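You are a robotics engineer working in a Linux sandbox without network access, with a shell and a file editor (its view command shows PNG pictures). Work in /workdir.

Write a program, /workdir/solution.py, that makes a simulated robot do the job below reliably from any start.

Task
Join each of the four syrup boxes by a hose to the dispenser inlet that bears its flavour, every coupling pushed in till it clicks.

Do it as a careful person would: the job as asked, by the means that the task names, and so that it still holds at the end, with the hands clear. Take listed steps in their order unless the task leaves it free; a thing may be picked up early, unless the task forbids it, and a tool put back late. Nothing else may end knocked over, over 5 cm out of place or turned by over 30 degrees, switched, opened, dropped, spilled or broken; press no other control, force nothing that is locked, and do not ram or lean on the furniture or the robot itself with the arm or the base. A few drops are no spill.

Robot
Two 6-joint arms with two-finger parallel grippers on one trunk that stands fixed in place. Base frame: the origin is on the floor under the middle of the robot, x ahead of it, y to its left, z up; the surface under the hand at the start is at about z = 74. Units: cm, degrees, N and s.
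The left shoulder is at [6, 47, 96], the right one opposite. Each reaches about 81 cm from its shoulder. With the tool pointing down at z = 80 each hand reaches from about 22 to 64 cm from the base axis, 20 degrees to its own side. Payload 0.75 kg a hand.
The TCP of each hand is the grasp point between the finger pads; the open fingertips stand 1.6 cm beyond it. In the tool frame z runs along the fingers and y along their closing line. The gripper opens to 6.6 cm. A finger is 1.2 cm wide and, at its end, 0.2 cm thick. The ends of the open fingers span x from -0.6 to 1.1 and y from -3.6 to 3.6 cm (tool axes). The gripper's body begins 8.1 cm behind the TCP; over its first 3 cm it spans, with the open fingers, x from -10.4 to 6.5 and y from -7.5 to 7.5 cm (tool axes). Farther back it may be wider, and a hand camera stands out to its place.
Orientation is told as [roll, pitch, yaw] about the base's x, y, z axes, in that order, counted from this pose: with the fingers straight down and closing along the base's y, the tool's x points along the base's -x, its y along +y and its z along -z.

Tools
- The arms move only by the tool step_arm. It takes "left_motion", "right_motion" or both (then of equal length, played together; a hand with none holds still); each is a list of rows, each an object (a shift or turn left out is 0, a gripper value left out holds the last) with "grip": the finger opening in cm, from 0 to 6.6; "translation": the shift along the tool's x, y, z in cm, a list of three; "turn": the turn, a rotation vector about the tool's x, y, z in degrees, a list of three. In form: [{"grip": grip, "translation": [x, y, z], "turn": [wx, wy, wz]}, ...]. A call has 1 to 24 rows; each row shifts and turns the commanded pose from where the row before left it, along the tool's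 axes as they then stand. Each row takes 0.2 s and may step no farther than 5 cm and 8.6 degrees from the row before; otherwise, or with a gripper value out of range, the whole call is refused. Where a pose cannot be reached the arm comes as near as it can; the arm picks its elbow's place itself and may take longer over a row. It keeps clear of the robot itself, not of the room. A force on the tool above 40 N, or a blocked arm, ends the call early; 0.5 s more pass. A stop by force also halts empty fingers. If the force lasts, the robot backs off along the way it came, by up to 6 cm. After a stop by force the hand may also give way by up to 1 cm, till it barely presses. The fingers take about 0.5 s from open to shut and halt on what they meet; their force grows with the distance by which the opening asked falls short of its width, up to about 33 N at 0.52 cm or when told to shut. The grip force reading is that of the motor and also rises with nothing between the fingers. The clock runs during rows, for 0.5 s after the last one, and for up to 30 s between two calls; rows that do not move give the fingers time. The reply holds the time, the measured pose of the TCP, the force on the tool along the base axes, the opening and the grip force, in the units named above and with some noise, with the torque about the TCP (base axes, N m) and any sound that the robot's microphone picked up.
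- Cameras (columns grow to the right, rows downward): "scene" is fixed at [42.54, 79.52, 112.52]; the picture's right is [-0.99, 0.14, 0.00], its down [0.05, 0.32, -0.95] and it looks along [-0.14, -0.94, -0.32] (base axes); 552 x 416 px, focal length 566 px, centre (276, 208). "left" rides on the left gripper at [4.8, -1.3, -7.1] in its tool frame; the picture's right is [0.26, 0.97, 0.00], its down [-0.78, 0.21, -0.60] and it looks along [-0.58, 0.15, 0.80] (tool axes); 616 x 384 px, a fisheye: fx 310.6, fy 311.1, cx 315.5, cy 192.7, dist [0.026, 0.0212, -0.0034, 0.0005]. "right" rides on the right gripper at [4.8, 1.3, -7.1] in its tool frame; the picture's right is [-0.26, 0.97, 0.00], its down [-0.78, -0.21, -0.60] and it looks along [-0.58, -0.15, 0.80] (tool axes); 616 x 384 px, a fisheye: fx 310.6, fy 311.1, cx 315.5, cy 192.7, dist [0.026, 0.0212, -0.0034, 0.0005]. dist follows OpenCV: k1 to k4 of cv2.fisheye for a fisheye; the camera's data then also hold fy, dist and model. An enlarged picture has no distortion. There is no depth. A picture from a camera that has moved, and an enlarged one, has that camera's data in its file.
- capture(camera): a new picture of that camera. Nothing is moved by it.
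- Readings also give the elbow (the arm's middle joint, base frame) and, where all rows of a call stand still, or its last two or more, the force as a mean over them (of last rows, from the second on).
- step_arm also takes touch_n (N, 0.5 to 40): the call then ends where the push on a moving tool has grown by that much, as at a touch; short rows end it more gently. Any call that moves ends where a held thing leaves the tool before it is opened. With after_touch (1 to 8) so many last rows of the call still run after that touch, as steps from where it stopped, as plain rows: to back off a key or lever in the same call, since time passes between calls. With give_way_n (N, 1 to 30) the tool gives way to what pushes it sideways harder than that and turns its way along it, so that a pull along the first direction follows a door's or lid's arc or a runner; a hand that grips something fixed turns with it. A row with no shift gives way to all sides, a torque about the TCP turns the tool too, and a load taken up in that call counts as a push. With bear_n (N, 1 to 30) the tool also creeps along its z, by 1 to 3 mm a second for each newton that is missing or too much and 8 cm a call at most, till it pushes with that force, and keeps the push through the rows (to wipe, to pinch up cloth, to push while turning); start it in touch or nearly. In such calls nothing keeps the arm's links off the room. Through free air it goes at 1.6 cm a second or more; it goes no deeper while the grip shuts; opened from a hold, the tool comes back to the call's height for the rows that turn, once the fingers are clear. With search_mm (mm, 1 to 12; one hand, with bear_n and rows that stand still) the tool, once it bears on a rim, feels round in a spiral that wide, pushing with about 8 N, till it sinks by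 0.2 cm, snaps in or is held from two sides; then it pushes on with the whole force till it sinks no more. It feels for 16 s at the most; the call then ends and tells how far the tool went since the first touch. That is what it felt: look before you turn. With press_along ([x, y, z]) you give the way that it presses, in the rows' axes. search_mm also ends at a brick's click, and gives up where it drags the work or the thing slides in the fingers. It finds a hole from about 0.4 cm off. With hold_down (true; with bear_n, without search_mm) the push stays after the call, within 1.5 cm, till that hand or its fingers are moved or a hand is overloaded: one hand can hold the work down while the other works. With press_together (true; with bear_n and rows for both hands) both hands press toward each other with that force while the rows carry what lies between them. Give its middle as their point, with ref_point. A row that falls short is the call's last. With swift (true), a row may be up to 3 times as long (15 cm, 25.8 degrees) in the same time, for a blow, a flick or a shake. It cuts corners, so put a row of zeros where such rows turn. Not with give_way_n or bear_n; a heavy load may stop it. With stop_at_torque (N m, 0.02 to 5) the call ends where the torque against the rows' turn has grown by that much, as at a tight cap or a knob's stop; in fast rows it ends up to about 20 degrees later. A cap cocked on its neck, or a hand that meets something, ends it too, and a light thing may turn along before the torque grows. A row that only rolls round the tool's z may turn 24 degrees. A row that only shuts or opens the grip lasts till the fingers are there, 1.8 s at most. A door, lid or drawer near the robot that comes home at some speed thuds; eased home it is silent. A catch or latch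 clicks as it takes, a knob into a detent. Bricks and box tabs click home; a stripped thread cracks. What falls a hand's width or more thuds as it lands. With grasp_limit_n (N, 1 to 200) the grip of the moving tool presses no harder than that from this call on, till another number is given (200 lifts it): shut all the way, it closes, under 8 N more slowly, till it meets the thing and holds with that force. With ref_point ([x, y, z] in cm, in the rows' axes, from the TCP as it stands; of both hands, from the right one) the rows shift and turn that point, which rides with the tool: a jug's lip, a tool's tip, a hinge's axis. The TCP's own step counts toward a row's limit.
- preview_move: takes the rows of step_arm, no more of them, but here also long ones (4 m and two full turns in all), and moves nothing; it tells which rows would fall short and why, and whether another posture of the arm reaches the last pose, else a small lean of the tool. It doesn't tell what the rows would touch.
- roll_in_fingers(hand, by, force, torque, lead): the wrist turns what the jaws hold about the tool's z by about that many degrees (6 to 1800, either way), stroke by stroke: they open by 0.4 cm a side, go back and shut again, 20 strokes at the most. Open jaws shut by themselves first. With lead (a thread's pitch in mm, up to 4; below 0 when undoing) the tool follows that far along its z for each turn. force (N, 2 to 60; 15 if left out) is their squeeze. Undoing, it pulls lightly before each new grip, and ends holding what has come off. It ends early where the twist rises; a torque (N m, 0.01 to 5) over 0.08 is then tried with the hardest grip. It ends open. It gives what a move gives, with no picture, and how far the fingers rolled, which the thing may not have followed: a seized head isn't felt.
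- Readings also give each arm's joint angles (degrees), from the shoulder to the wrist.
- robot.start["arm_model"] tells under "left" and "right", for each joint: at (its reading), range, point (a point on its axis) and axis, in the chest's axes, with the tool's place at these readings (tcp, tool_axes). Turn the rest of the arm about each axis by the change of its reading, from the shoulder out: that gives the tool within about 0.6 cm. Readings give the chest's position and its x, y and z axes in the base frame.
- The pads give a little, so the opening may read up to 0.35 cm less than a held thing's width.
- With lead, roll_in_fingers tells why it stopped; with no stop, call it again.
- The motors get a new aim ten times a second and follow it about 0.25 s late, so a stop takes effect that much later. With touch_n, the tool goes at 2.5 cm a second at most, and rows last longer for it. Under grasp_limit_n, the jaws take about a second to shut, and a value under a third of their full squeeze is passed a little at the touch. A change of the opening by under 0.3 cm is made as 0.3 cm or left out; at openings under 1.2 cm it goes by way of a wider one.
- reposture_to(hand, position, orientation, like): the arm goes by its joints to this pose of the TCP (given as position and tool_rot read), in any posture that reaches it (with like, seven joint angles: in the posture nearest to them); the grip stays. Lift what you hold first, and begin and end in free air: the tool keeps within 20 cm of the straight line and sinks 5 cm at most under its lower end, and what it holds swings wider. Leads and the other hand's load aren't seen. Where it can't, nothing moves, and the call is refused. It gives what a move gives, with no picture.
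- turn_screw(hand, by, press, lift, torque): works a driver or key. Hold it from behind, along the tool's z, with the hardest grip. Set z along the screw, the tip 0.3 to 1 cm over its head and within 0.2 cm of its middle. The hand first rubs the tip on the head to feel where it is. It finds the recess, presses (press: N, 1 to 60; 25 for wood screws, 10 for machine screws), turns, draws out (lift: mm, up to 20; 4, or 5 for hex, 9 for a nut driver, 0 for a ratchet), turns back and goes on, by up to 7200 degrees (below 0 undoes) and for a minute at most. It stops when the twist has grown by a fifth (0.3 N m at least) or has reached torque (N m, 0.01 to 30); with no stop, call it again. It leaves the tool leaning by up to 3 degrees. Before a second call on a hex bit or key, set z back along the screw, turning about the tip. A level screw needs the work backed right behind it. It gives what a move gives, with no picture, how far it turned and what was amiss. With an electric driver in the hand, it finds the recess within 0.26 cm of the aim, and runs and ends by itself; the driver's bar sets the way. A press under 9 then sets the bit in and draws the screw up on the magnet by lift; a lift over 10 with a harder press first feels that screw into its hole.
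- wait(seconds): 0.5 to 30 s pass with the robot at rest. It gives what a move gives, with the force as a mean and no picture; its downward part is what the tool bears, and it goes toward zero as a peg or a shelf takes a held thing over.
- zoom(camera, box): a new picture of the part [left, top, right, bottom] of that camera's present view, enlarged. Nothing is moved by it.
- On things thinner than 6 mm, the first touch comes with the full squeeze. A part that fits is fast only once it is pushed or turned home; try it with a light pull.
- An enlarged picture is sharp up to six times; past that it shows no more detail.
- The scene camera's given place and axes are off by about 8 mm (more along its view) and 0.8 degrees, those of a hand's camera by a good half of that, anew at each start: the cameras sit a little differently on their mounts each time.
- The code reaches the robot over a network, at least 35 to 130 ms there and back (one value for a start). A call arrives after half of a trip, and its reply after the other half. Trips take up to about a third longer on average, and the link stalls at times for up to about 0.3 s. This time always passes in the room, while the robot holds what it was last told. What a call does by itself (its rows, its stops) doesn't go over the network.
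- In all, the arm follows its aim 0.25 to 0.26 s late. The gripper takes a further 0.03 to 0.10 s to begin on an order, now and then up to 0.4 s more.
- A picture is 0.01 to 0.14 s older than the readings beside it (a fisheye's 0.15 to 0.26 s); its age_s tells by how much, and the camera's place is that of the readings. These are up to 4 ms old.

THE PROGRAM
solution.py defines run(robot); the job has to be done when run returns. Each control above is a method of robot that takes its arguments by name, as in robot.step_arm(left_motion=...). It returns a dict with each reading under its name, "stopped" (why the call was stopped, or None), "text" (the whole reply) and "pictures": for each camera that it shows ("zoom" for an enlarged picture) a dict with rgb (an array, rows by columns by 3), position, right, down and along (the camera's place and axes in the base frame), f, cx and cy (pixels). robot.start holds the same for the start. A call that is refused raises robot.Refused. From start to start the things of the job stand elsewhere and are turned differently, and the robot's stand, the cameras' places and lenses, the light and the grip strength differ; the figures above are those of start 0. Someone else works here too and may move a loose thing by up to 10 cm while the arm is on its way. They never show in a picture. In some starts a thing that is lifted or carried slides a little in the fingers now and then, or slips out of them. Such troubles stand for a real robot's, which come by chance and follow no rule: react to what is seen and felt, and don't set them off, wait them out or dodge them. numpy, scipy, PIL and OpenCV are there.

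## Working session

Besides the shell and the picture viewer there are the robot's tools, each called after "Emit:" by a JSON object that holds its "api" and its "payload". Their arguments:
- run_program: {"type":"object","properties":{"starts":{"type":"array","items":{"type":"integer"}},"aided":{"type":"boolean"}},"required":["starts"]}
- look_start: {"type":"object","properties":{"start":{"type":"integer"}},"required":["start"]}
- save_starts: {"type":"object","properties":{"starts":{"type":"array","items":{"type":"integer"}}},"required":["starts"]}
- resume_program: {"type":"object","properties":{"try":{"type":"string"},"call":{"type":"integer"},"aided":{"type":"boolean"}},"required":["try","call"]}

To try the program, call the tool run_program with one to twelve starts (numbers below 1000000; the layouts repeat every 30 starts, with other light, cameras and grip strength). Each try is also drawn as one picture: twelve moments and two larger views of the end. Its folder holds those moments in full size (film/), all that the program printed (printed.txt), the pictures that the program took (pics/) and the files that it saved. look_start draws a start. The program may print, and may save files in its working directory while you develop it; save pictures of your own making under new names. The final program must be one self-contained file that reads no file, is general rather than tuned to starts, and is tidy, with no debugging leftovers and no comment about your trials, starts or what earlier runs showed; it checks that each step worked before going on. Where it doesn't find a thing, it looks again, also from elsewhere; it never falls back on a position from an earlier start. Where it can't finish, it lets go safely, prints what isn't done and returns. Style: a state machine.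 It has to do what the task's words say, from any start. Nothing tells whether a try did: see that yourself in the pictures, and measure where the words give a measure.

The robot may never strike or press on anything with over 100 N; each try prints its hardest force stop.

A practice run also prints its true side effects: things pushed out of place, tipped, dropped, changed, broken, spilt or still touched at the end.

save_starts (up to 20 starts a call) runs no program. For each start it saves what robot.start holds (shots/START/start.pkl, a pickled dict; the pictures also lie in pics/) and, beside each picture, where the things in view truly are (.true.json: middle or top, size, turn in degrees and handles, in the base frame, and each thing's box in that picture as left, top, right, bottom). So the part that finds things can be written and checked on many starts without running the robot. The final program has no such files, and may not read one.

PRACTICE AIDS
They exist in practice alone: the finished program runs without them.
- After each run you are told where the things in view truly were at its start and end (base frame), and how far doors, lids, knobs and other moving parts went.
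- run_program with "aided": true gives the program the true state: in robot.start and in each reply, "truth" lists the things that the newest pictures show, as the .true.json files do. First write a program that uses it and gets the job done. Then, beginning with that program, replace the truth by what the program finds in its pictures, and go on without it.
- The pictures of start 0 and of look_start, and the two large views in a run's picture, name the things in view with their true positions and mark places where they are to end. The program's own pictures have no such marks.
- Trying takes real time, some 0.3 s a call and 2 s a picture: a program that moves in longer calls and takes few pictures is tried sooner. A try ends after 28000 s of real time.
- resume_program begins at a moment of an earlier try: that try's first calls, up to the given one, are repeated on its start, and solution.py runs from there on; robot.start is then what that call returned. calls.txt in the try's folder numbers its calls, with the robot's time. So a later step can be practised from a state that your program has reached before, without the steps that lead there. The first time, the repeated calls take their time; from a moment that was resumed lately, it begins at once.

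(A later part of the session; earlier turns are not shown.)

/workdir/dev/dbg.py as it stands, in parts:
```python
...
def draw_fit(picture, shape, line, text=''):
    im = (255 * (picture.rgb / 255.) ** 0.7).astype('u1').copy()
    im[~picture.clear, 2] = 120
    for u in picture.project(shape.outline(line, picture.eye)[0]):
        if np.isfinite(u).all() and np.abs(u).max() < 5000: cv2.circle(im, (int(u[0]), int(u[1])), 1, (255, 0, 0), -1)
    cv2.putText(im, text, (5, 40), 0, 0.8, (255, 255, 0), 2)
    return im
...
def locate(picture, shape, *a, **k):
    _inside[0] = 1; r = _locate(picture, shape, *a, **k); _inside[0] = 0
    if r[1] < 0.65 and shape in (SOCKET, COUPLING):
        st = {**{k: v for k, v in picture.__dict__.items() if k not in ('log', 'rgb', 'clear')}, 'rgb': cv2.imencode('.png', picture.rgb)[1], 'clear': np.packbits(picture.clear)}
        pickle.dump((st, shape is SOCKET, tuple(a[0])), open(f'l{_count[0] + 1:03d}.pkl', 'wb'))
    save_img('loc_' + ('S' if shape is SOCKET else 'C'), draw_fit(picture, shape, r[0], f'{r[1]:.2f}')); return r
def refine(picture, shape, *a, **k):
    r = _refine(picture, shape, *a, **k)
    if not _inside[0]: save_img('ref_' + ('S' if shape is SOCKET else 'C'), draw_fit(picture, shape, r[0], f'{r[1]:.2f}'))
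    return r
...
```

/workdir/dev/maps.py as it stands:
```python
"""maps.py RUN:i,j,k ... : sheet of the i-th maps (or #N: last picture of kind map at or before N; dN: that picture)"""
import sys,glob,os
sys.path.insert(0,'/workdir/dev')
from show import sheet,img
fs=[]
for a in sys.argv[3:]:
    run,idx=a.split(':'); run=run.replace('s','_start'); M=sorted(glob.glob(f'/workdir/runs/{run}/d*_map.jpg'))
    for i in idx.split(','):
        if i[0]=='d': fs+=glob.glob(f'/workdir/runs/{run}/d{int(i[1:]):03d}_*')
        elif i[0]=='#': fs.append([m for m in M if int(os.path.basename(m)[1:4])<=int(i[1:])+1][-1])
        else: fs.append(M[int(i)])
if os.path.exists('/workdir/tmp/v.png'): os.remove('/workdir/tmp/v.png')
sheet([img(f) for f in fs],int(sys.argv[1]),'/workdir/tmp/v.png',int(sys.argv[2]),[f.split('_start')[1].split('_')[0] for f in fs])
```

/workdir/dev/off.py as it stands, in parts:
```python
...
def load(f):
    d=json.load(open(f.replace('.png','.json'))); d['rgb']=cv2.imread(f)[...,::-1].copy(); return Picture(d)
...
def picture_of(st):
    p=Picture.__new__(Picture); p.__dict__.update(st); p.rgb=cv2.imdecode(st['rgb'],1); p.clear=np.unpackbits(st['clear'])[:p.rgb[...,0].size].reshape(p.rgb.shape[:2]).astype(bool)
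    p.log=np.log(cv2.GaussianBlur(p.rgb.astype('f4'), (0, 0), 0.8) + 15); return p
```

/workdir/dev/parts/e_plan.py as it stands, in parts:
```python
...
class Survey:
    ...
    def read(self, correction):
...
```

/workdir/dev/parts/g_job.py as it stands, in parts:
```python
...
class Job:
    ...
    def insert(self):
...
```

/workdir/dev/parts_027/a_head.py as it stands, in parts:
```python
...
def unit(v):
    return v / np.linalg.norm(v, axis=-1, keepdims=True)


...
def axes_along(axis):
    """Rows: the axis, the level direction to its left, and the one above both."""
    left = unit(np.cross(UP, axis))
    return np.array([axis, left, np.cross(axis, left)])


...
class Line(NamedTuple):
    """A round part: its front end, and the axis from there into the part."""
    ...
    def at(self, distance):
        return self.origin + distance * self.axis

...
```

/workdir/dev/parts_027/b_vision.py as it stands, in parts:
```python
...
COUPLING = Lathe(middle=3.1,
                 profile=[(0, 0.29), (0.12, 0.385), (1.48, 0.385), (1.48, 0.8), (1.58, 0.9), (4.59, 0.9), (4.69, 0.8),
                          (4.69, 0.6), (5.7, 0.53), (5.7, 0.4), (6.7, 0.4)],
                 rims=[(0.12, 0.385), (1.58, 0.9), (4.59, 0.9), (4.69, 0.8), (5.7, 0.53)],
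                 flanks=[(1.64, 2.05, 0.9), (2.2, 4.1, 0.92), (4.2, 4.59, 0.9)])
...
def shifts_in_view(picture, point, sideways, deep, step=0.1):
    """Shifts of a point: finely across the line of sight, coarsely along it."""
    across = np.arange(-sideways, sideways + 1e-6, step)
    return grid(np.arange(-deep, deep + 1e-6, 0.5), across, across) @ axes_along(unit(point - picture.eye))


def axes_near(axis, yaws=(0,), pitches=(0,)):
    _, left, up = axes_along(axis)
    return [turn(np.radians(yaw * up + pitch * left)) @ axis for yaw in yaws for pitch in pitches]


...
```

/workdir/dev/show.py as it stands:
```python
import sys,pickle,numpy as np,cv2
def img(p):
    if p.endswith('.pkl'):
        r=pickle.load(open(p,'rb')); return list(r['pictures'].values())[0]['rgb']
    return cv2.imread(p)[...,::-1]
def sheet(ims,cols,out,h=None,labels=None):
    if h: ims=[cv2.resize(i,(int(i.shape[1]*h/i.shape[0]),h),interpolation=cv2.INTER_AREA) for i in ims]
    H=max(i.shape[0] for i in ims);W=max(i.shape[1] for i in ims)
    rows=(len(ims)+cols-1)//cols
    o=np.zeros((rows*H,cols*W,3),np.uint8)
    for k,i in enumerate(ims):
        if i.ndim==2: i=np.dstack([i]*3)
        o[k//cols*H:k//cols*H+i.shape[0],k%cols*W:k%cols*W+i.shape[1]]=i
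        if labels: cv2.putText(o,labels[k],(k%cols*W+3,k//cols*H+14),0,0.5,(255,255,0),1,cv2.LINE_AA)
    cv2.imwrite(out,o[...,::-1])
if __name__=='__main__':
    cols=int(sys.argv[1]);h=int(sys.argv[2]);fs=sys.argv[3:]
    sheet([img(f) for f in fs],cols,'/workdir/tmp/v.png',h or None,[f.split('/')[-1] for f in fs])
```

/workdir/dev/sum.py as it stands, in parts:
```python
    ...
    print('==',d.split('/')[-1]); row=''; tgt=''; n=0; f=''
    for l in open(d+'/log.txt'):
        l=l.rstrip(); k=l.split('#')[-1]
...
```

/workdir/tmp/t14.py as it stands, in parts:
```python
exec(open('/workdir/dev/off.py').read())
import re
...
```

View /workdir/tmp/v.png

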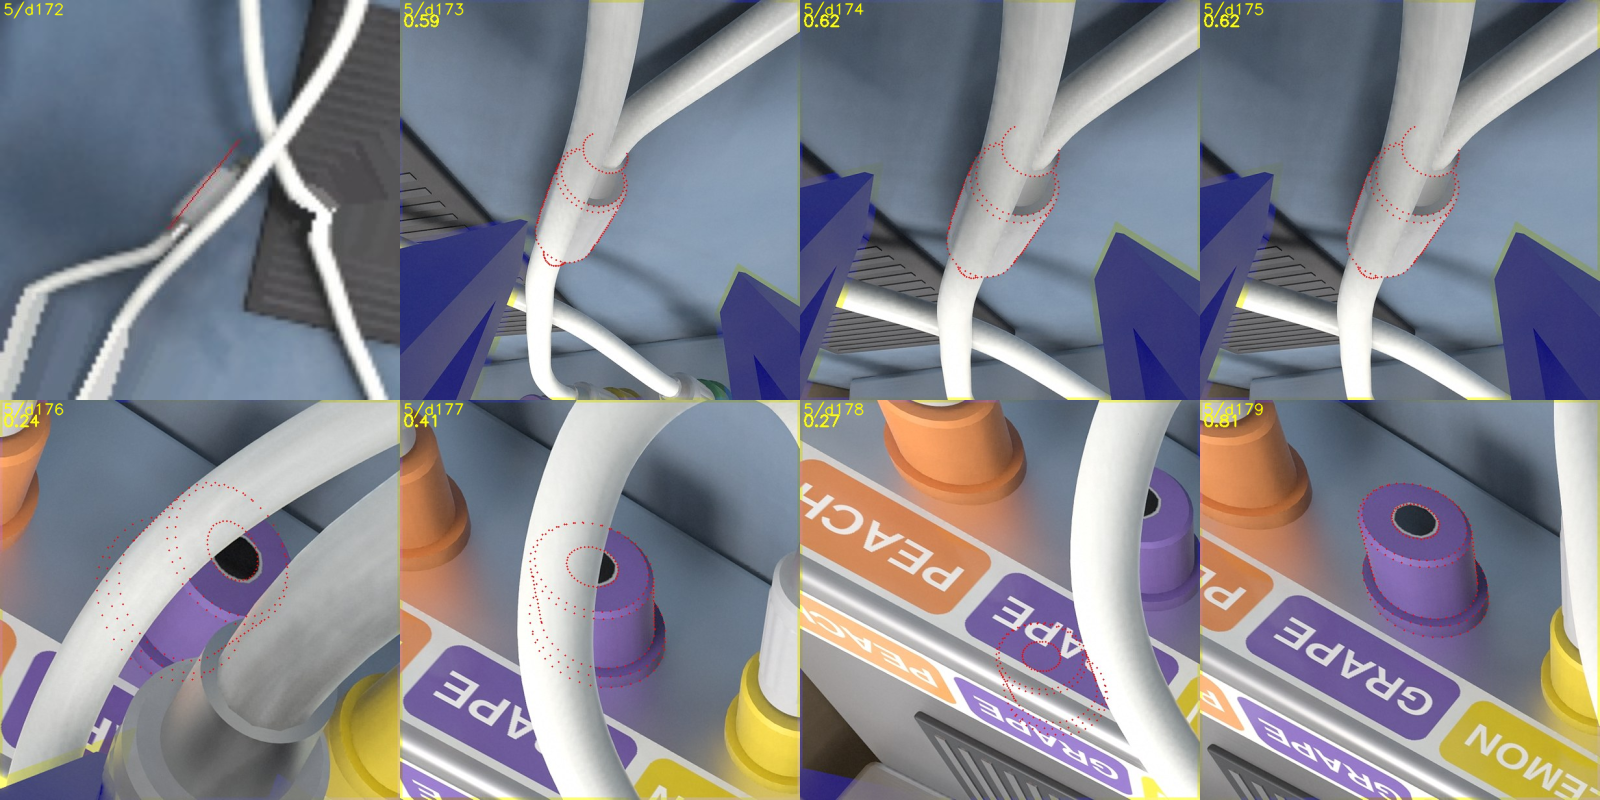

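```bash
cd /workdir; cat > dev/seq.py <<'E'
"""seq.py RUNPREFIX starts which : for each start, first map of the listed targets (index into order of first appearance)"""
import sys,glob,re,os
sys.path.insert(0,'/workdir/dev')
from show import sheet,img
import cv2,numpy as np
ims=[];labs=[]
for s in sys.argv[2].split(','):
    d=f'/workdir/runs/{sys.argv[1]}_start{s}'; first={}; t=None
    for l in open(d+'/log.txt'):
        if l.startswith('  target'): t=tuple(re.findall(r"'(\w+)'",l)[:2])
        if l.startswith('  judge'): first.setdefault(t,int(l.split('#')[-1])+1)
    ks=list(first.values())
    for i in map(int,sys.argv[3].split(',')):
        im=cv2.imread(f'{d}/d{ks[i]:03d}_map.jpg')[30:350] if i<len(ks) else np.zeros((320,630,3),'u1')
        cv2.putText(im,f'{s}/{i}',(3,20),0,.7,(0,255,255),2); ims.append(cv2.resize(im,None,fx=.62,fy=.62,interpolation=cv2.INTER_AREA))
n=int(sys.argv[4]); ims+=[ims[0]*0]*(-len(ims)%n)
cv2.imwrite('/workdir/tmp/v.png',np.vstack([np.hstack(ims[i:i+n]) for i in range(0,len(ims),n)]))
E
python3 dev/seq.py 029 0,1,5,6,7,8,9,11 0,1,2,3 4; cp tmp/v.png tmp/v1.png; python3 dev/seq.py 029 0,1,5,6,7,8,9,11 4,5,6,7 4
```

```text
(no output)
```

View /workdir/tmp/v1.png

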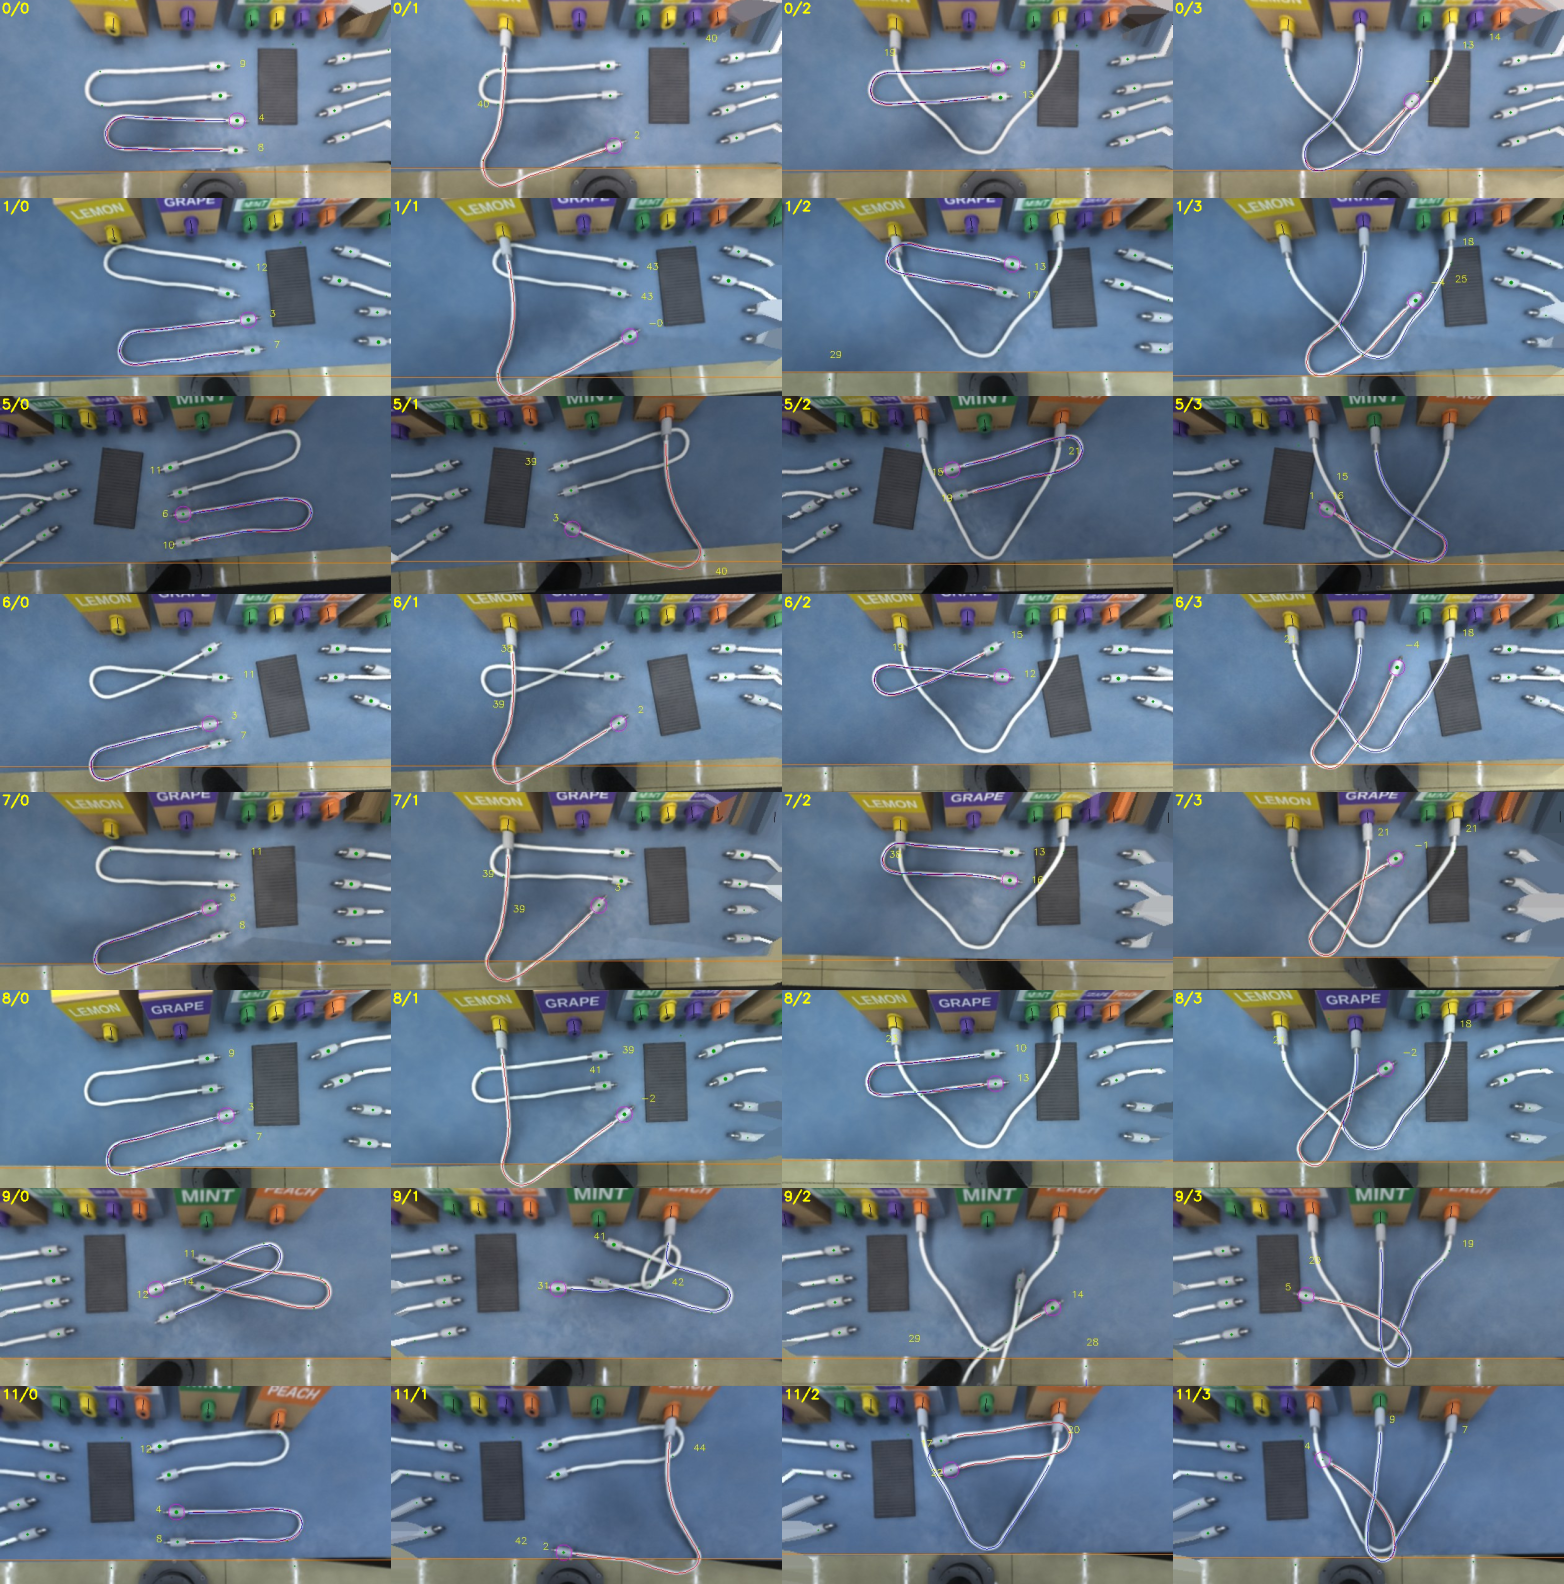

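View /workdir/tmp/v.png

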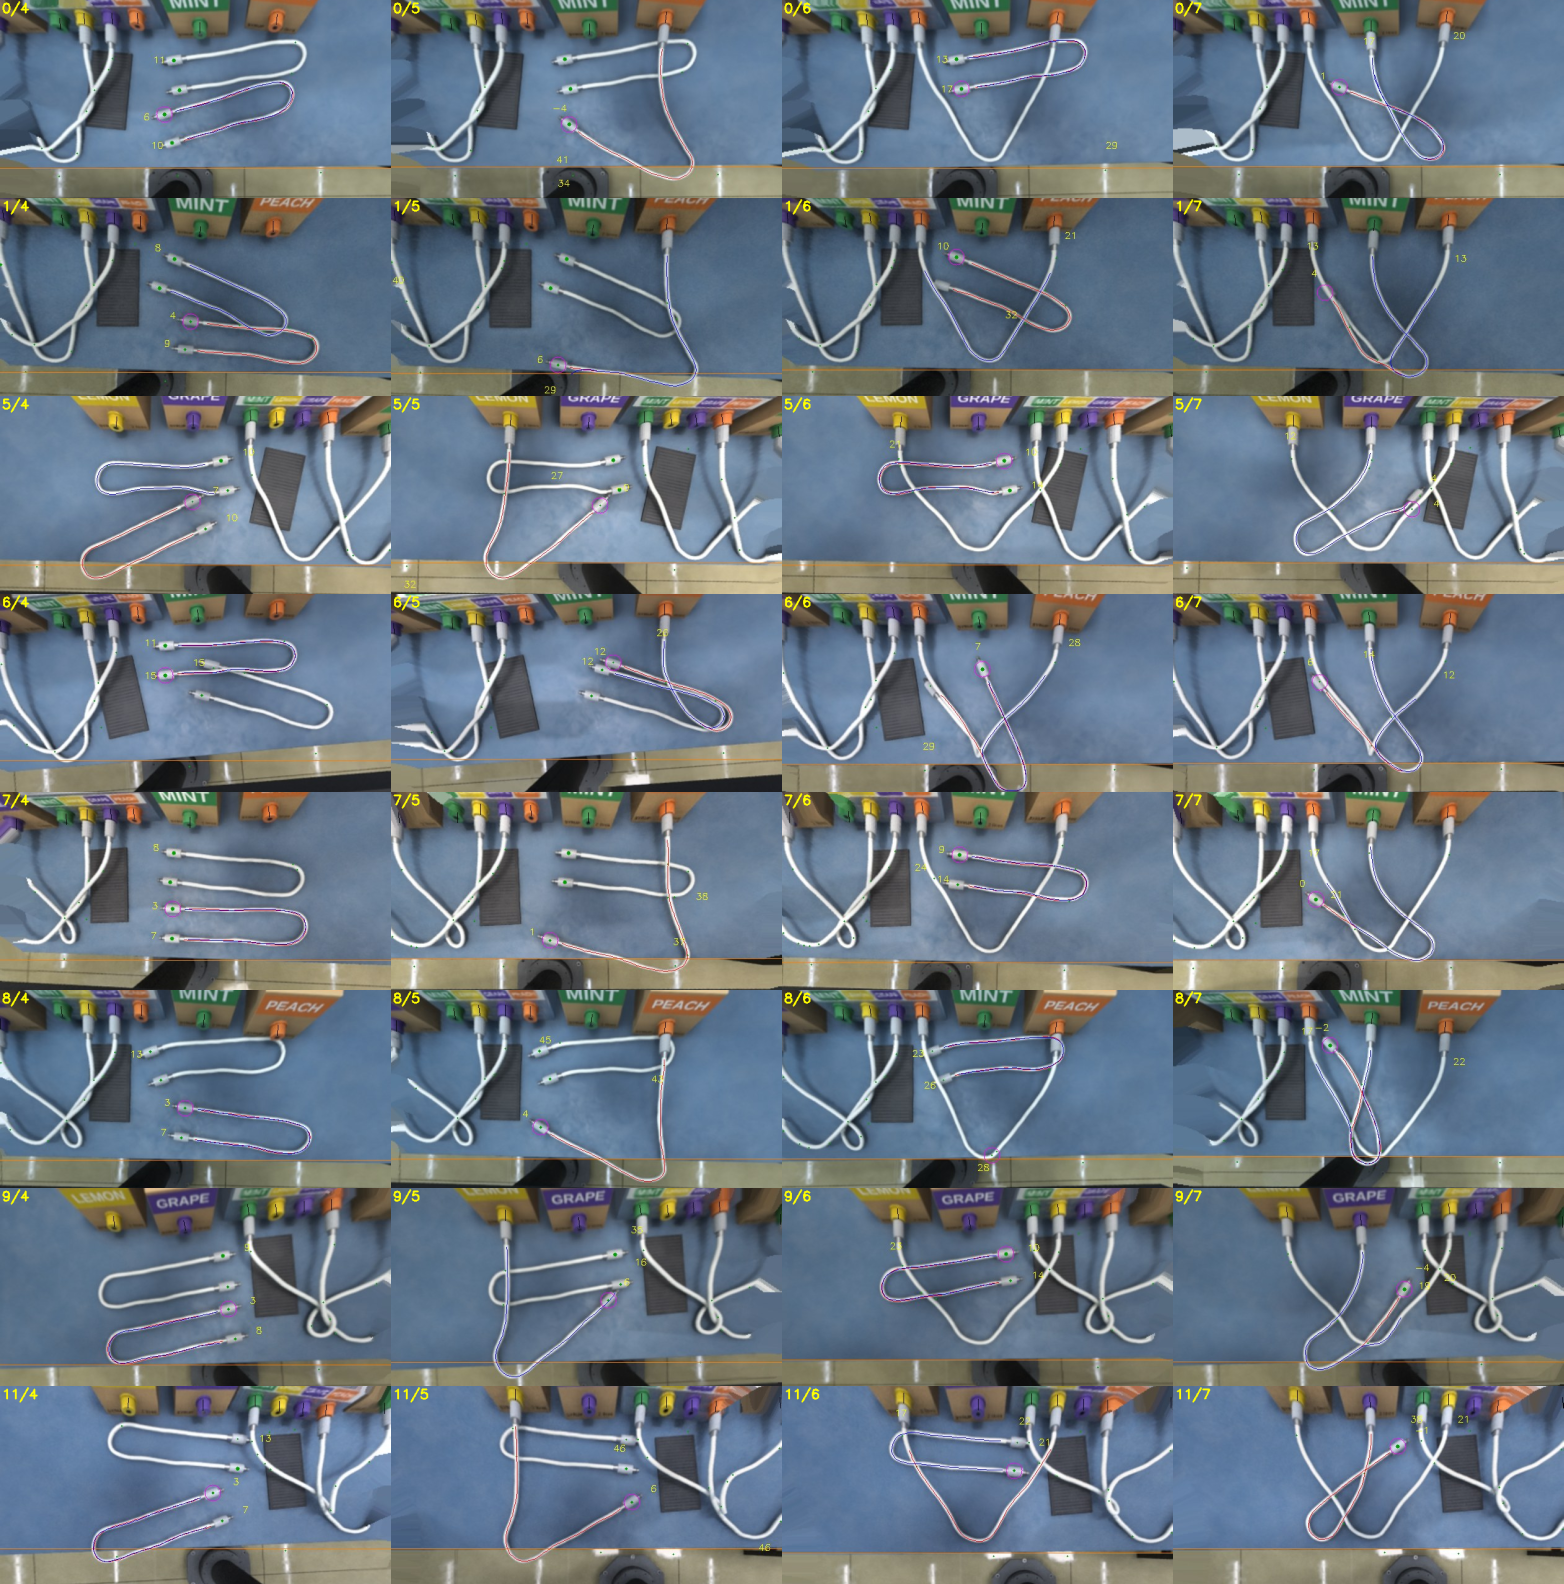

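```bash
cd /workdir; f() { grep -v "stroke\|straight\|held\|socket L\|_position\|_force\|_rot\|_torque\|_opening\|joint\|elbow\|chest" runs/029_start$1/log.txt | cut -c1-250 | awk -F'#' -v a=$2 -v b=$3 'NF<2 && p || ($NF>=a && $NF<=b) {print; p=1} NF>=2 && $NF>b {p=0}'; }; f 4 144 148 | head -24; echo; f 6 116 119; echo; f 0 83 112 | grep "plan\|rest\|laid"; python3 dev/maps.py 4 330 029s0:#84,#90,#96,#102,#108,d82 029s4:d147 029s6:d119
```

```text
[584] go_to_coupling #144
  above 0 0 [ 0.4 -1.4  0. ] 0.65 #144
  lying [-0.3  -1.77  0.63] [-0.43  0.9  -0.03] 0.89 #146
[602] pick #146
  lying [ 0.1  -0.07  0.  ] [-0.43  0.9  -0.04] 0.90 #147
   down [0.95 0.03 2.15] [-16.1   5.9   4.7] #147
   down [ 0.15 -0.16  1.65] [-11.6   5.7   8.1] #147
   down [-0.17 -0.69  1.43] [-19.    8.5  17.3] #147
STOP left time: 611.8
stops so far: 1, the hardest at 41 N
stopped in row 3 (left hand): the force on the tool passed its limit at 41 N (the readings are from after the stop); the commanded pose is now the measured one [49.08 31.84 77.59] [48.6  30.59 76.05] #147
SETBACK pick stopped in row 3 (left hand): the force on the tool passed its limit at 41 N (the readings are from after the stop); the commanded pose is now the measured one #147
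[612] release #147
[615] look #147
  survey s148 #148
[627] choose #148
  ends 11.1@[50.7  23.62] 22.9@[50.51 27.63] 27.2@[48.14 41.55] 28.6@[22.95 41.9 ] #148
  target ('grape', 'box') {('left', 25): np.float64(0.0), ('left', 35): np.float64(0.1)} #148
  plan 39.74 left L([50.91 42.7  74.9 ] [-0.92 -0.38  0.  ]) Grasp(place=6.6, tilt=25, roll=10, opening=3.4, backward=False) put_down  #148
  judge true 5.5 WRONG  #148

[486] go_to_coupling #116
  above 0 0 [-0.2 -0.2  0. ] 0.94 #116
  lying [-0.92  1.42 -0.18] [-0.28 -0.96  0.01] 0.88 #118
[500] pick #118
  lying [0.2  0.02 0.07] [-0.28 -0.96  0.01] 0.90 #119
   down [-0.05  0.13  2.35] [-5.5 -2.2  1.9] #119
   down [-0.23  0.34  1.67] [1. 0. 3.] #119
   down [-0.24  0.52  1.57] [-1.  -0.7 13.7] #119
STOP right time: 508.6
stops so far: 1, the hardest at 40 N
stopped in row 3 (right hand): the force on the tool passed its limit at 40 N (the readings are from after the stop); the commanded pose is now the measured one [ 42.6  -27.92  77.34] [ 41.46 -27.82  75.15] #119
SETBACK pick stopped in row 3 (right hand): the force on the tool passed its limit at 40 N (the readings are from after the stop); the commanded pose is now the measured one #119
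[509] release #119
[512] look #119

  plan 21.34 left L([45.11  2.34 74.9 ] [-0.79  0.61  0.  ]) Grasp(place=2.2, tilt=25, roll=0, opening=2.7, backward=False) put_down  #83
  rest 0.81 L([33.93 -9.43 74.9 ] [-0.22  0.97  0.  ]) Grasp(place=2.2, tilt=25, roll=0, opening=2.7, backward=False) #87
  laid [ 0.02 -0.06  0.74] #87
  plan -13.03 left L([32.25 -9.79 74.9 ] [0.13 0.99 0.  ]) Grasp(place=3.3, tilt=25, roll=0, opening=3.4, backward=False) put_down  #88
  rest 1.32 L([ 35.81 -14.19  74.9 ] [-0.31  0.95  0.  ]) Grasp(place=3.3, tilt=25, roll=10, opening=2.7, backward=False) #92
  laid [-0.13 -0.08  0.23] #92
  plan 3.71 left L([ 35.65 -12.12  74.9 ] [0.13 0.99 0.  ]) Grasp(place=3.3, tilt=25, roll=0, opening=3.4, backward=False) put_down  #93
  rest 0.95 L([34.13 -9.49 74.9 ] [-0.23  0.97  0.  ]) Grasp(place=3.3, tilt=25, roll=0, opening=2.7, backward=False) #97
  laid [-0.04  0.1   0.26] #97
  plan -10.93 left L([33.45 -8.85 74.9 ] [0.13 0.99 0.  ]) Grasp(place=3.3, tilt=25, roll=0, opening=3.4, backward=False) put_down  #98
  rest 1.12 L([ 40.19 -11.63  74.9 ] [-0.45  0.9   0.  ]) Grasp(place=3.3, tilt=25, roll=10, opening=2.7, backward=False) #102
  laid [-0.22 -0.04  0.4 ] #102
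  plan -15.48 right L([ 38.5  -11.41  74.9 ] [0. 1. 0.]) Grasp(place=2.9, tilt=25, roll=18, opening=3.4, backward=False) carry  #103
```

View /workdir/tmp/v.png

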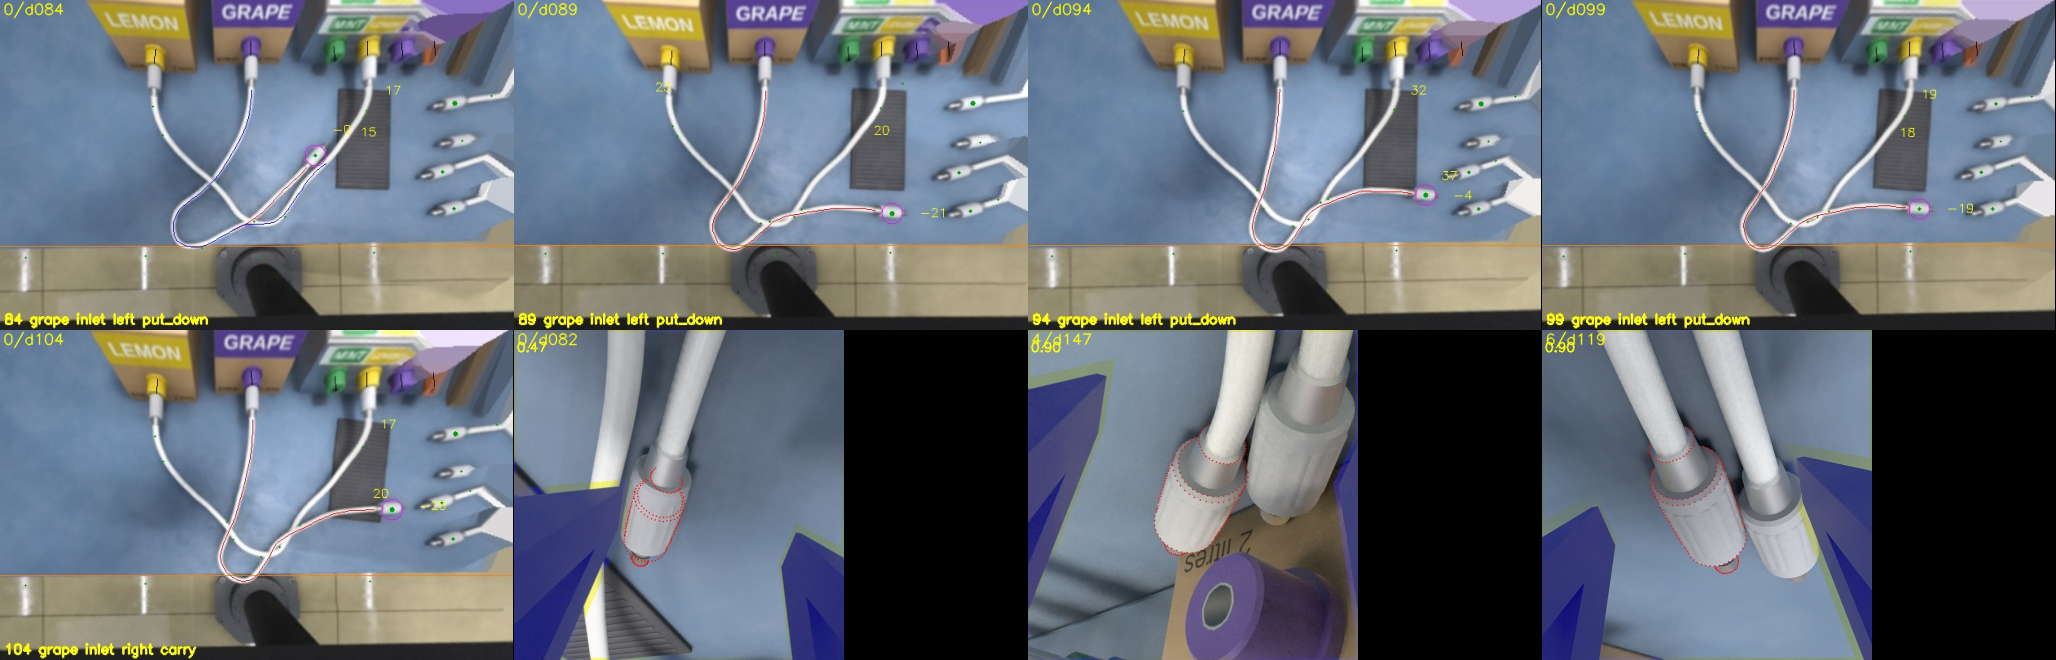

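```bash
cd /workdir; cat > tmp/t30.py <<'E'
exec(open('/workdir/dev/off.py').read())
import re
cases=[]
for d in sorted(glob.glob('runs/02[6-9]_start*')):
    if not os.path.exists(d+'/log.txt'): continue
    for l in open(d+'/log.txt'):
        if l.startswith('  lying') and float(l.split()[-2])<0.65:
            n=int(l.split('#')[-1]); f=f'{d}/l{n:03d}.pkl'
            if os.path.exists(f): cases.append(f)
print(len(cases))
pickle.dump(cases,open('tmp/lying_cases.pkl','wb'))
ims=[]
for f in cases:
    st,sock,g=pickle.load(open(f,'rb')); p=picture_of(st); g=Line(*g)
    im=draw_fit(p,COUPLING,g,''); im=cv2.resize(im,(200,200),interpolation=cv2.INTER_AREA); cv2.putText(im,f'{len(ims)} '+f[5:].replace('_start','s')[:-4],(2,14),0,.45,(255,255,0),1); ims.append(im[...,::-1])
n=10; ims+=[ims[0]*0]*(-len(ims)%n)
cv2.imwrite('tmp/v.png',np.vstack([np.hstack(ims[i:i+n]) for i in range(0,len(ims),n)]))
E
python3 tmp/t30.py
```

```text
58
```

View /workdir/tmp/v.png

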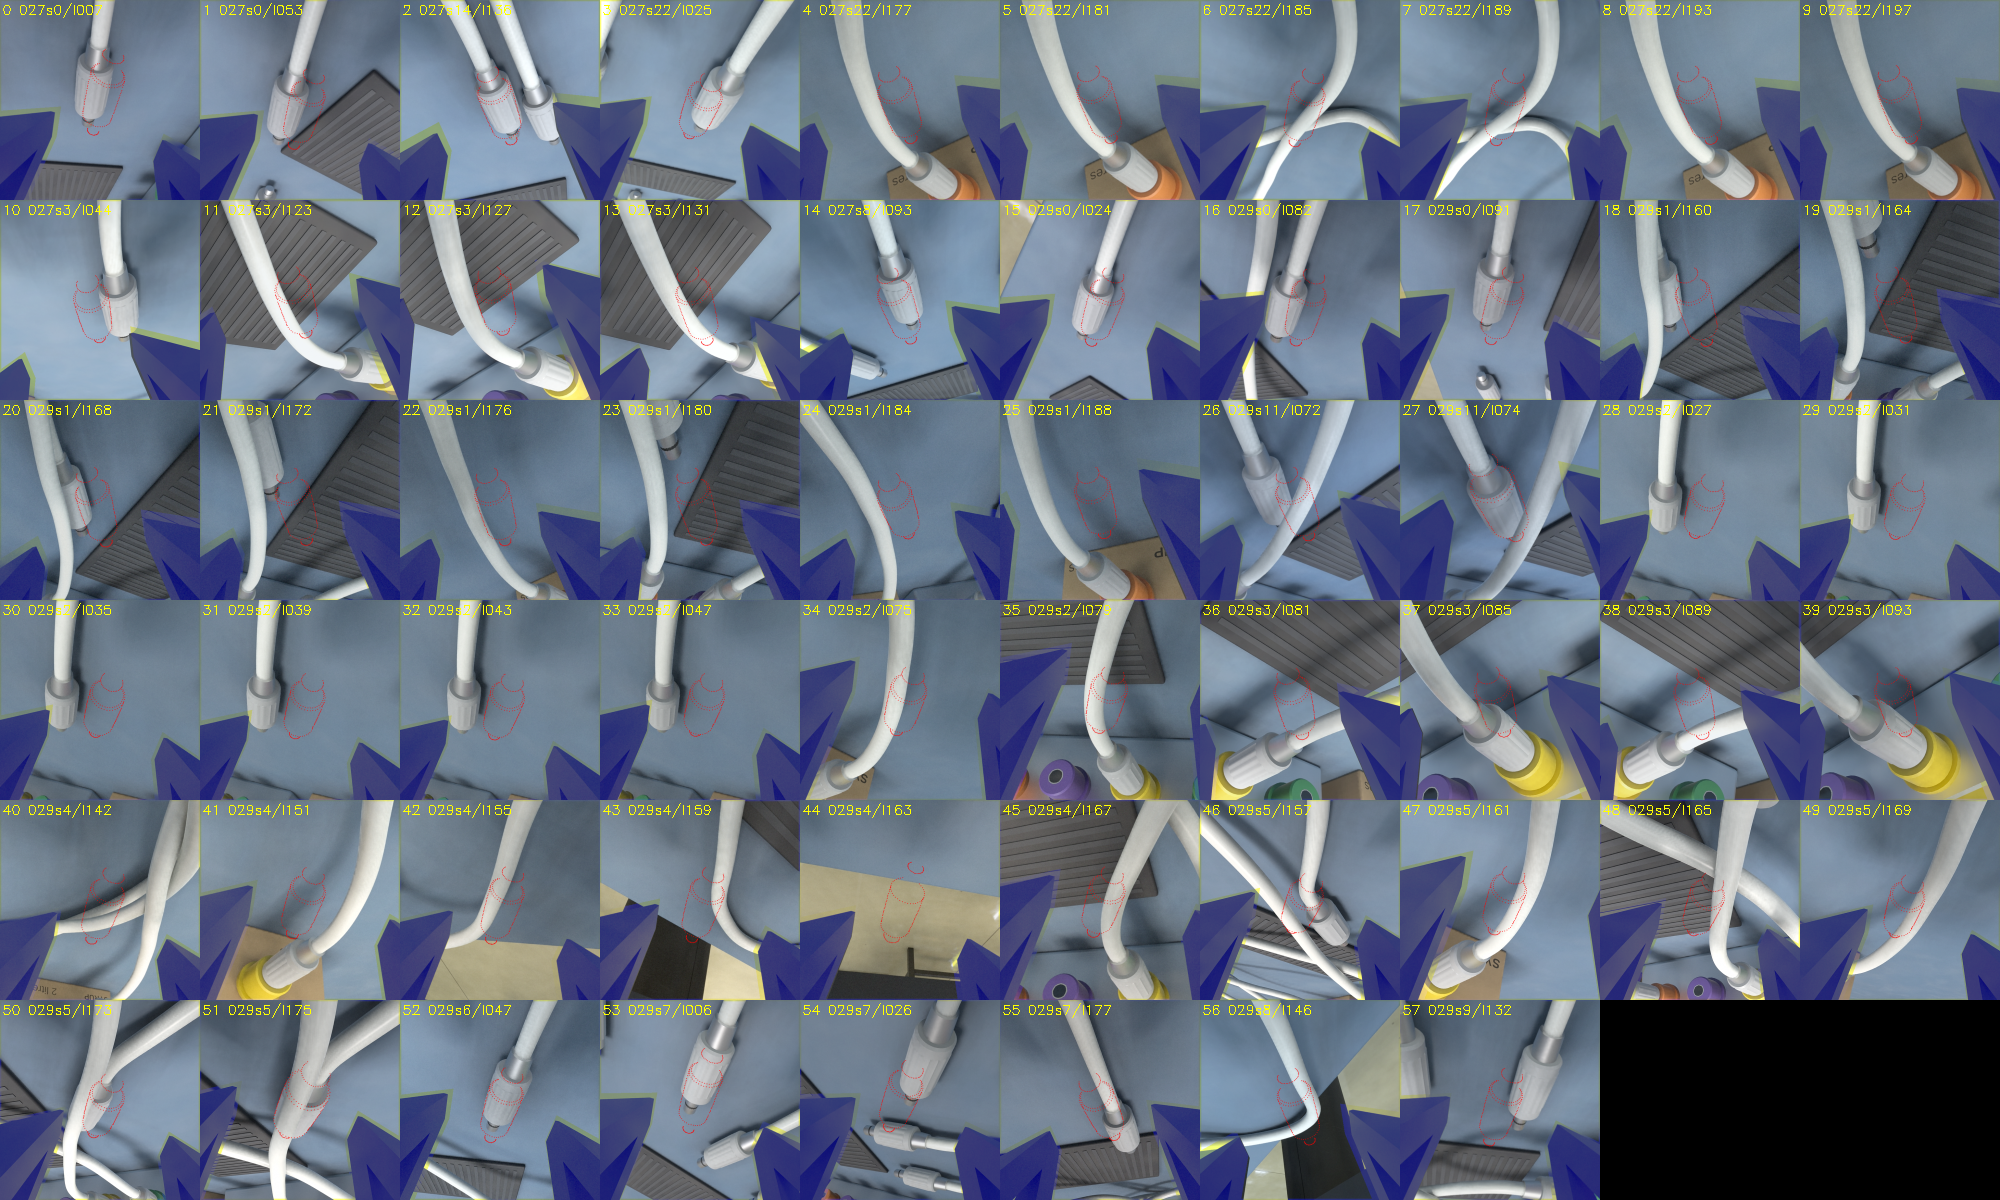

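```bash
cd /workdir; cat > tmp/t31.py <<'E'
exec(open('/workdir/dev/off.py').read())
import copy
cases=pickle.load(open('tmp/lying_cases.pkl','rb'))
real=[0,1,2,3,10,14,15,16,17,18,20,21,26,27,28,30,46,50,51,52,53,54,55,57]; fake=[4,6,11,22,34,36,37,39,40,45,48,56]
def unshaded(p):
    q=copy.copy(p); q.log=np.maximum(p.log,np.median(p.log[p.clear],0)); return q
def A(p,g,blur=.07,side=1.8,step=.1,deep=1.5,yaws=(-12,-6,0,6,12),pitches=(-12,-6,0,5,10,15)):
    return locate(p,COUPLING,g,shifts_in_view(p,g.at(3.1),side,deep,step),axes_near(unit(g.axis*[1,1,0]),yaws,pitches),blur)
def two(p,g,**k):
    l,s=A(unshaded(p),g,**k); return max((l,s),refine(p,COUPLING,l),key=lambda f:f[1])
V={'base':lambda p,g:A(p,g),
   'wide':lambda p,g:A(p,g,side=3,step=.12,deep=2,blur=.08),
   'unsh':lambda p,g:A(unshaded(p),g,side=3,step=.12,deep=2,blur=.08),
   'two':lambda p,g:two(p,g,side=3,step=.12,deep=2,blur=.08),
   'yaw':lambda p,g:two(p,g,side=3,step=.12,deep=2,blur=.08,yaws=(-21,-14,-7,0,7,14,21),pitches=(-12,-6,0,6,12)),
}
print(list(V))
T={k:0 for k in V}
for i in real+fake:
    st,sock,g=pickle.load(open(cases[i],'rb')); p=picture_of(st); g=Line(*g); row=''
    for k,f in V.items():
        t=time.time(); l,s=f(p,g); T[k]+=time.time()-t
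        row+=f' | {s:.2f} {l.at(3.1)-g.at(3.1)}'.replace('  ',' ')
    print(i,'R' if i in real else 'f',row,np.degrees(axes_along(g.axis)@l.axis)[1:].round(),flush=True)
print(T)
E
timeout 570 python3 tmp/t31.py
```

```text
['base', 'wide', 'unsh', 'two', 'yaw']
0 R  | 0.50 [-0.46 -0.14 -0.74] | 0.86 [-0.64 0.52 -0.08] | 0.73 [-0.64 0.47 -0.12] | 0.87 [-0.64 0.51 -0.09] | 0.47 [-0.31 -1.32 -1.86] [  1. -16.]
1 R  | 0.54 [-1.05 0.03 0.21] | 0.88 [-1. -0.1 0.2] | 0.72 [-1.  -0.12 0.18] | 0.88 [-1. -0.1 0.2] | 0.88 [-1. -0.1 0.2] [-2.  0.]
2 R  | 0.57 [-0.09 -0.76 0.13] | 0.89 [-0.09 -0.57 0.06] | 0.62 [-0.07 -0.43 -0.05] | 0.89 [-0.09 -0.57 0.06] | 0.89 [-0.09 -0.57 0.06] [ 3. -0.]
3 R  | 0.52 [0.33 1.85 0.22] | 0.82 [0.36 1.64 0.19] | 0.68 [0.4 1.53 0.12] | 0.82 [0.36 1.64 0.19] | 0.82 [0.36 1.64 0.19] [-4. -1.]
10 R  | 0.53 [-1.51 0.37 -0.06] | 0.87 [-1.68 -0.01 0.29] | 0.63 [-1.66 0.03 0.27] | 0.87 [-1.68 -0.01 0.29] | 0.89 [-1.68 -0.01 0.28] [ 3. -5.]
14 R  | 0.54 [-0.6 -1.35 -0.03] | 0.87 [-0.58 -1.19 -0.06] | 0.47 [-0.55 -1.  -0.14] | 0.58 [-0.57 -1.12 -0.03] | 0.58 [-0.57 -1.12 -0.03] [-1.  4.]
15 R  | 0.53 [-0.64 -0.08 -0.04] | 0.54 [-0.64 -0.08 -0.04] | 0.42 [-0.43 -1.07 -0.92] | 0.48 [-0.43 -1.06 -0.92] | 0.48 [-0.43 -1.06 -0.92] [-1. -3.]
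16 R  | 0.47 [ 0.71 -1.93 -0.77] | 0.51 [ 0.46 -1.71 -0.69] | 0.43 [ 0.75 -1.97 -0.81] | 0.46 [ 0.71 -1.93 -0.77] | 0.46 [ 0.91 -2.14 -1.18] [-4.  8.]
17 R  | 0.52 [-0.59 1.41 0.07] | 0.86 [-0.6  1.26 -0.01] | 0.69 [-0.61 1.16 -0.1 ] | 0.86 [-0.6  1.26 -0.01] | 0.86 [-0.6  1.26 -0.01] [3. 1.]
18 R  | 0.37 [-0.47 -0.18 2.5 ] | 0.47 [-0.72 -2.36 0.65] | 0.40 [-0.56 -2.32 0.52] | 0.47 [-0.72 -2.36 0.64] | 0.43 [-1.08 -2.5  0.89] [-9.  3.]
20 R  | 0.43 [ 1.58 -1.35 -2.19] | 0.45 [ 1.39 -1.41 -2.1 ] | 0.34 [-1.26 -1.94 1.17] | 0.42 [-1.17 -1.92 1.13] | 0.40 [-1.57 -1.98 1.21] [-2.  5.]
21 R  | 0.33 [ 1.28 -0.85 -2.13] | 0.42 [ 1.27 -0.27 3.07] | 0.67 [-2.97 -3.26 -0. ] | 0.67 [-2.97 -3.26 -0. ] | 0.49 [-2.92 -3.21 0.04] [-3.  3.]
26 R  | 0.59 [-0.05 -2.22 0.2 ] | 0.59 [-0.05 -2.22 0.2 ] | 0.43 [ 1.91 -0.36 -1.77] | 0.43 [ 1.91 -0.36 -1.77] | 0.59 [-0.05 -2.22 0.2 ] [-2. -2.]
27 R  | 0.63 [ 0.08 -0.14 -0.01] | 0.64 [ 0.08 -0.14 -0.01] | 0.58 [ 0.08 -0.14 -0.01] | 0.65 [ 0.08 -0.14 -0.01] | 0.64 [ 0.08 -0.14 -0.01] [-1.  0.]
28 R  | 0.40 [-1.71 -0.65 1.19] | 0.82 [-0.77 -2.29 0.38] | 0.47 [ 0.21 -3.84 -0.27] | 0.49 [ 0.19 -3.8 -0.25] | 0.49 [ 0.19 -3.8 -0.25] [-1.  5.]
30 R  | 0.46 [-1.99 -0.51 1.27] | 0.83 [-0.95 -2.34 0.38] | 0.43 [ 0.28 -4.26 -0.37] | 0.47 [ 0.28 -4.25 -0.36] | 0.47 [ 0.27 -4.24 -0.36] [-1.  7.]
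46 R  | 0.42 [1.38 0.81 2. ] | 0.41 [ 2.1 -1.08 0.61] | 0.29 [ 0.44 0.5 -1.95] | 0.29 [ 0.4  0.65 -1.81] | 0.37 [ 0.31 -0.87 -0.55] [19. 12.]
50 R  | 0.59 [-0.77 -0.4 -0.06] | 0.59 [-0.77 -0.4 -0.06] | 0.43 [-0.02 -0.74 -0.54] | 0.44 [-0.01 -0.75 -0.56] | 0.43 [ 0.  -0.75 -0.56] [-6.  0.]
51 R  | 0.62 [ 0.07 -0.07 -0. ] | 0.62 [ 0.07 -0.07 0. ] | 0.43 [ 1.3 -0.52 -0.79] | 0.43 [ 1.3 -0.52 -0.79] | 0.43 [ 1.11 -0.62 -0.51] [-2. -3.]
52 R  | 0.61 [-0.01 1.51 0.14] | 0.88 [-0.01 1.4  0.12] | 0.70 [-0.01 1.34 0.07] | 0.88 [-0.01 1.4  0.12] | 0.88 [-0.01 1.4  0.12] [-2. -0.]
53 R  | 0.58 [-0.79 1.71 0.14] | 0.88 [-0.75 1.59 0.06] | 0.65 [-0.73 1.5 -0.05] | 0.87 [-0.75 1.59 0.06] | 0.55 [-0.75 1.51 -0.17] [-4. -4.]
54 R  | 0.45 [-1.35 1.95 -0.31] | 0.87 [-1.85 2.4 -0.33] | 0.41 [-1.52 2.06 -0.45] | 0.46 [-1.67 2.26 -0.21] | 0.46 [-1.67 2.26 -0.21] [ 1. 15.]
55 R  | 0.60 [-0.91 1.45 0.38] | 0.89 [-0.95 1.8  0.3 ] | 0.73 [-0.95 1.78 0.3 ] | 0.89 [-0.95 1.81 0.29] | 0.89 [-0.95 1.81 0.29] [ 1. -1.]
57 R  | 0.53 [0.61 2.78 0.49] | 0.79 [0.67 2.66 0.4 ] | 0.70 [0.73 2.59 0.31] | 0.79 [0.67 2.66 0.4 ] | 0.79 [0.67 2.66 0.4 ] [ 3. -2.]
4 f  | 0.28 [ 0.89 -1.32 0.31] | 0.32 [ 3.24 -1.37 1.07] | 0.23 [ 0.76 -1.27 0.33] | 0.26 [ 0.79 -1.29 0.32] | 0.24 [ 1.06 -1.46 0.12] [ 12. -11.]
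6 f  | 0.26 [ 0.24 2.05 -2.17] | 0.24 [-1.27 0.54 -2.22] | 0.39 [3.44 0.18 0.47] | 0.48 [ 2.88 -0.24 0.91] | 0.42 [3.92 0.53 0.09] [-8.  9.]
11 f  | 0.37 [-0.03 0.83 -1.56] | 0.33 [1.03 0.07 1.49] | 0.25 [ 2.8 -0.82 1.1 ] | 0.33 [ 2.84 -0.84 1.07] | 0.33 [ 2.87 -0.85 1.06] [13. 13.]
22 f  | 0.26 [ 0.78 -2.01 -1.23] | 0.30 [1.28 0.39 2.94] | 0.27 [1.83 0.06 2.64] | 0.33 [1.85 0.04 2.61] | 0.30 [2.02 0.06 2.77] [10. 11.]
34 f  | 0.21 [ 2.06 -0.06 0.7 ] | 0.35 [ 2.72 -1.29 2.12] | 0.22 [ 1.72 -0.64 2.11] | 0.25 [ 1.7 -0.64 2.11] | 0.28 [ 1.47 -0.87 2.43] [-12.  -9.]
36 f  | 0.24 [2.39 0.12 0.96] | 0.29 [1.94 0.88 1.64] | 0.31 [1.23 0.36 2.05] | 0.31 [1.23 0.36 2.05] | 0.31 [1.23 0.36 2.05] [-1. 15.]
37 f  | 0.39 [ 0.87 -1.49 0.86] | 0.38 [ 1.17 -1.63 0.66] | 0.40 [ 2.43 -1.14 1.61] | 0.40 [ 2.43 -1.14 1.61] | 0.44 [-1.85 0.06 3.12] [19. -6.]
39 f  | 0.31 [-0.77 -1.47 1.27] | 0.39 [ 1.15 0.15 -1.08] | 0.37 [ 0.19 -0.28 3.49] | 0.38 [ 0.22 -0.29 3.48] | 0.35 [-1.66 -0.58 2.34] [21. -5.]
```

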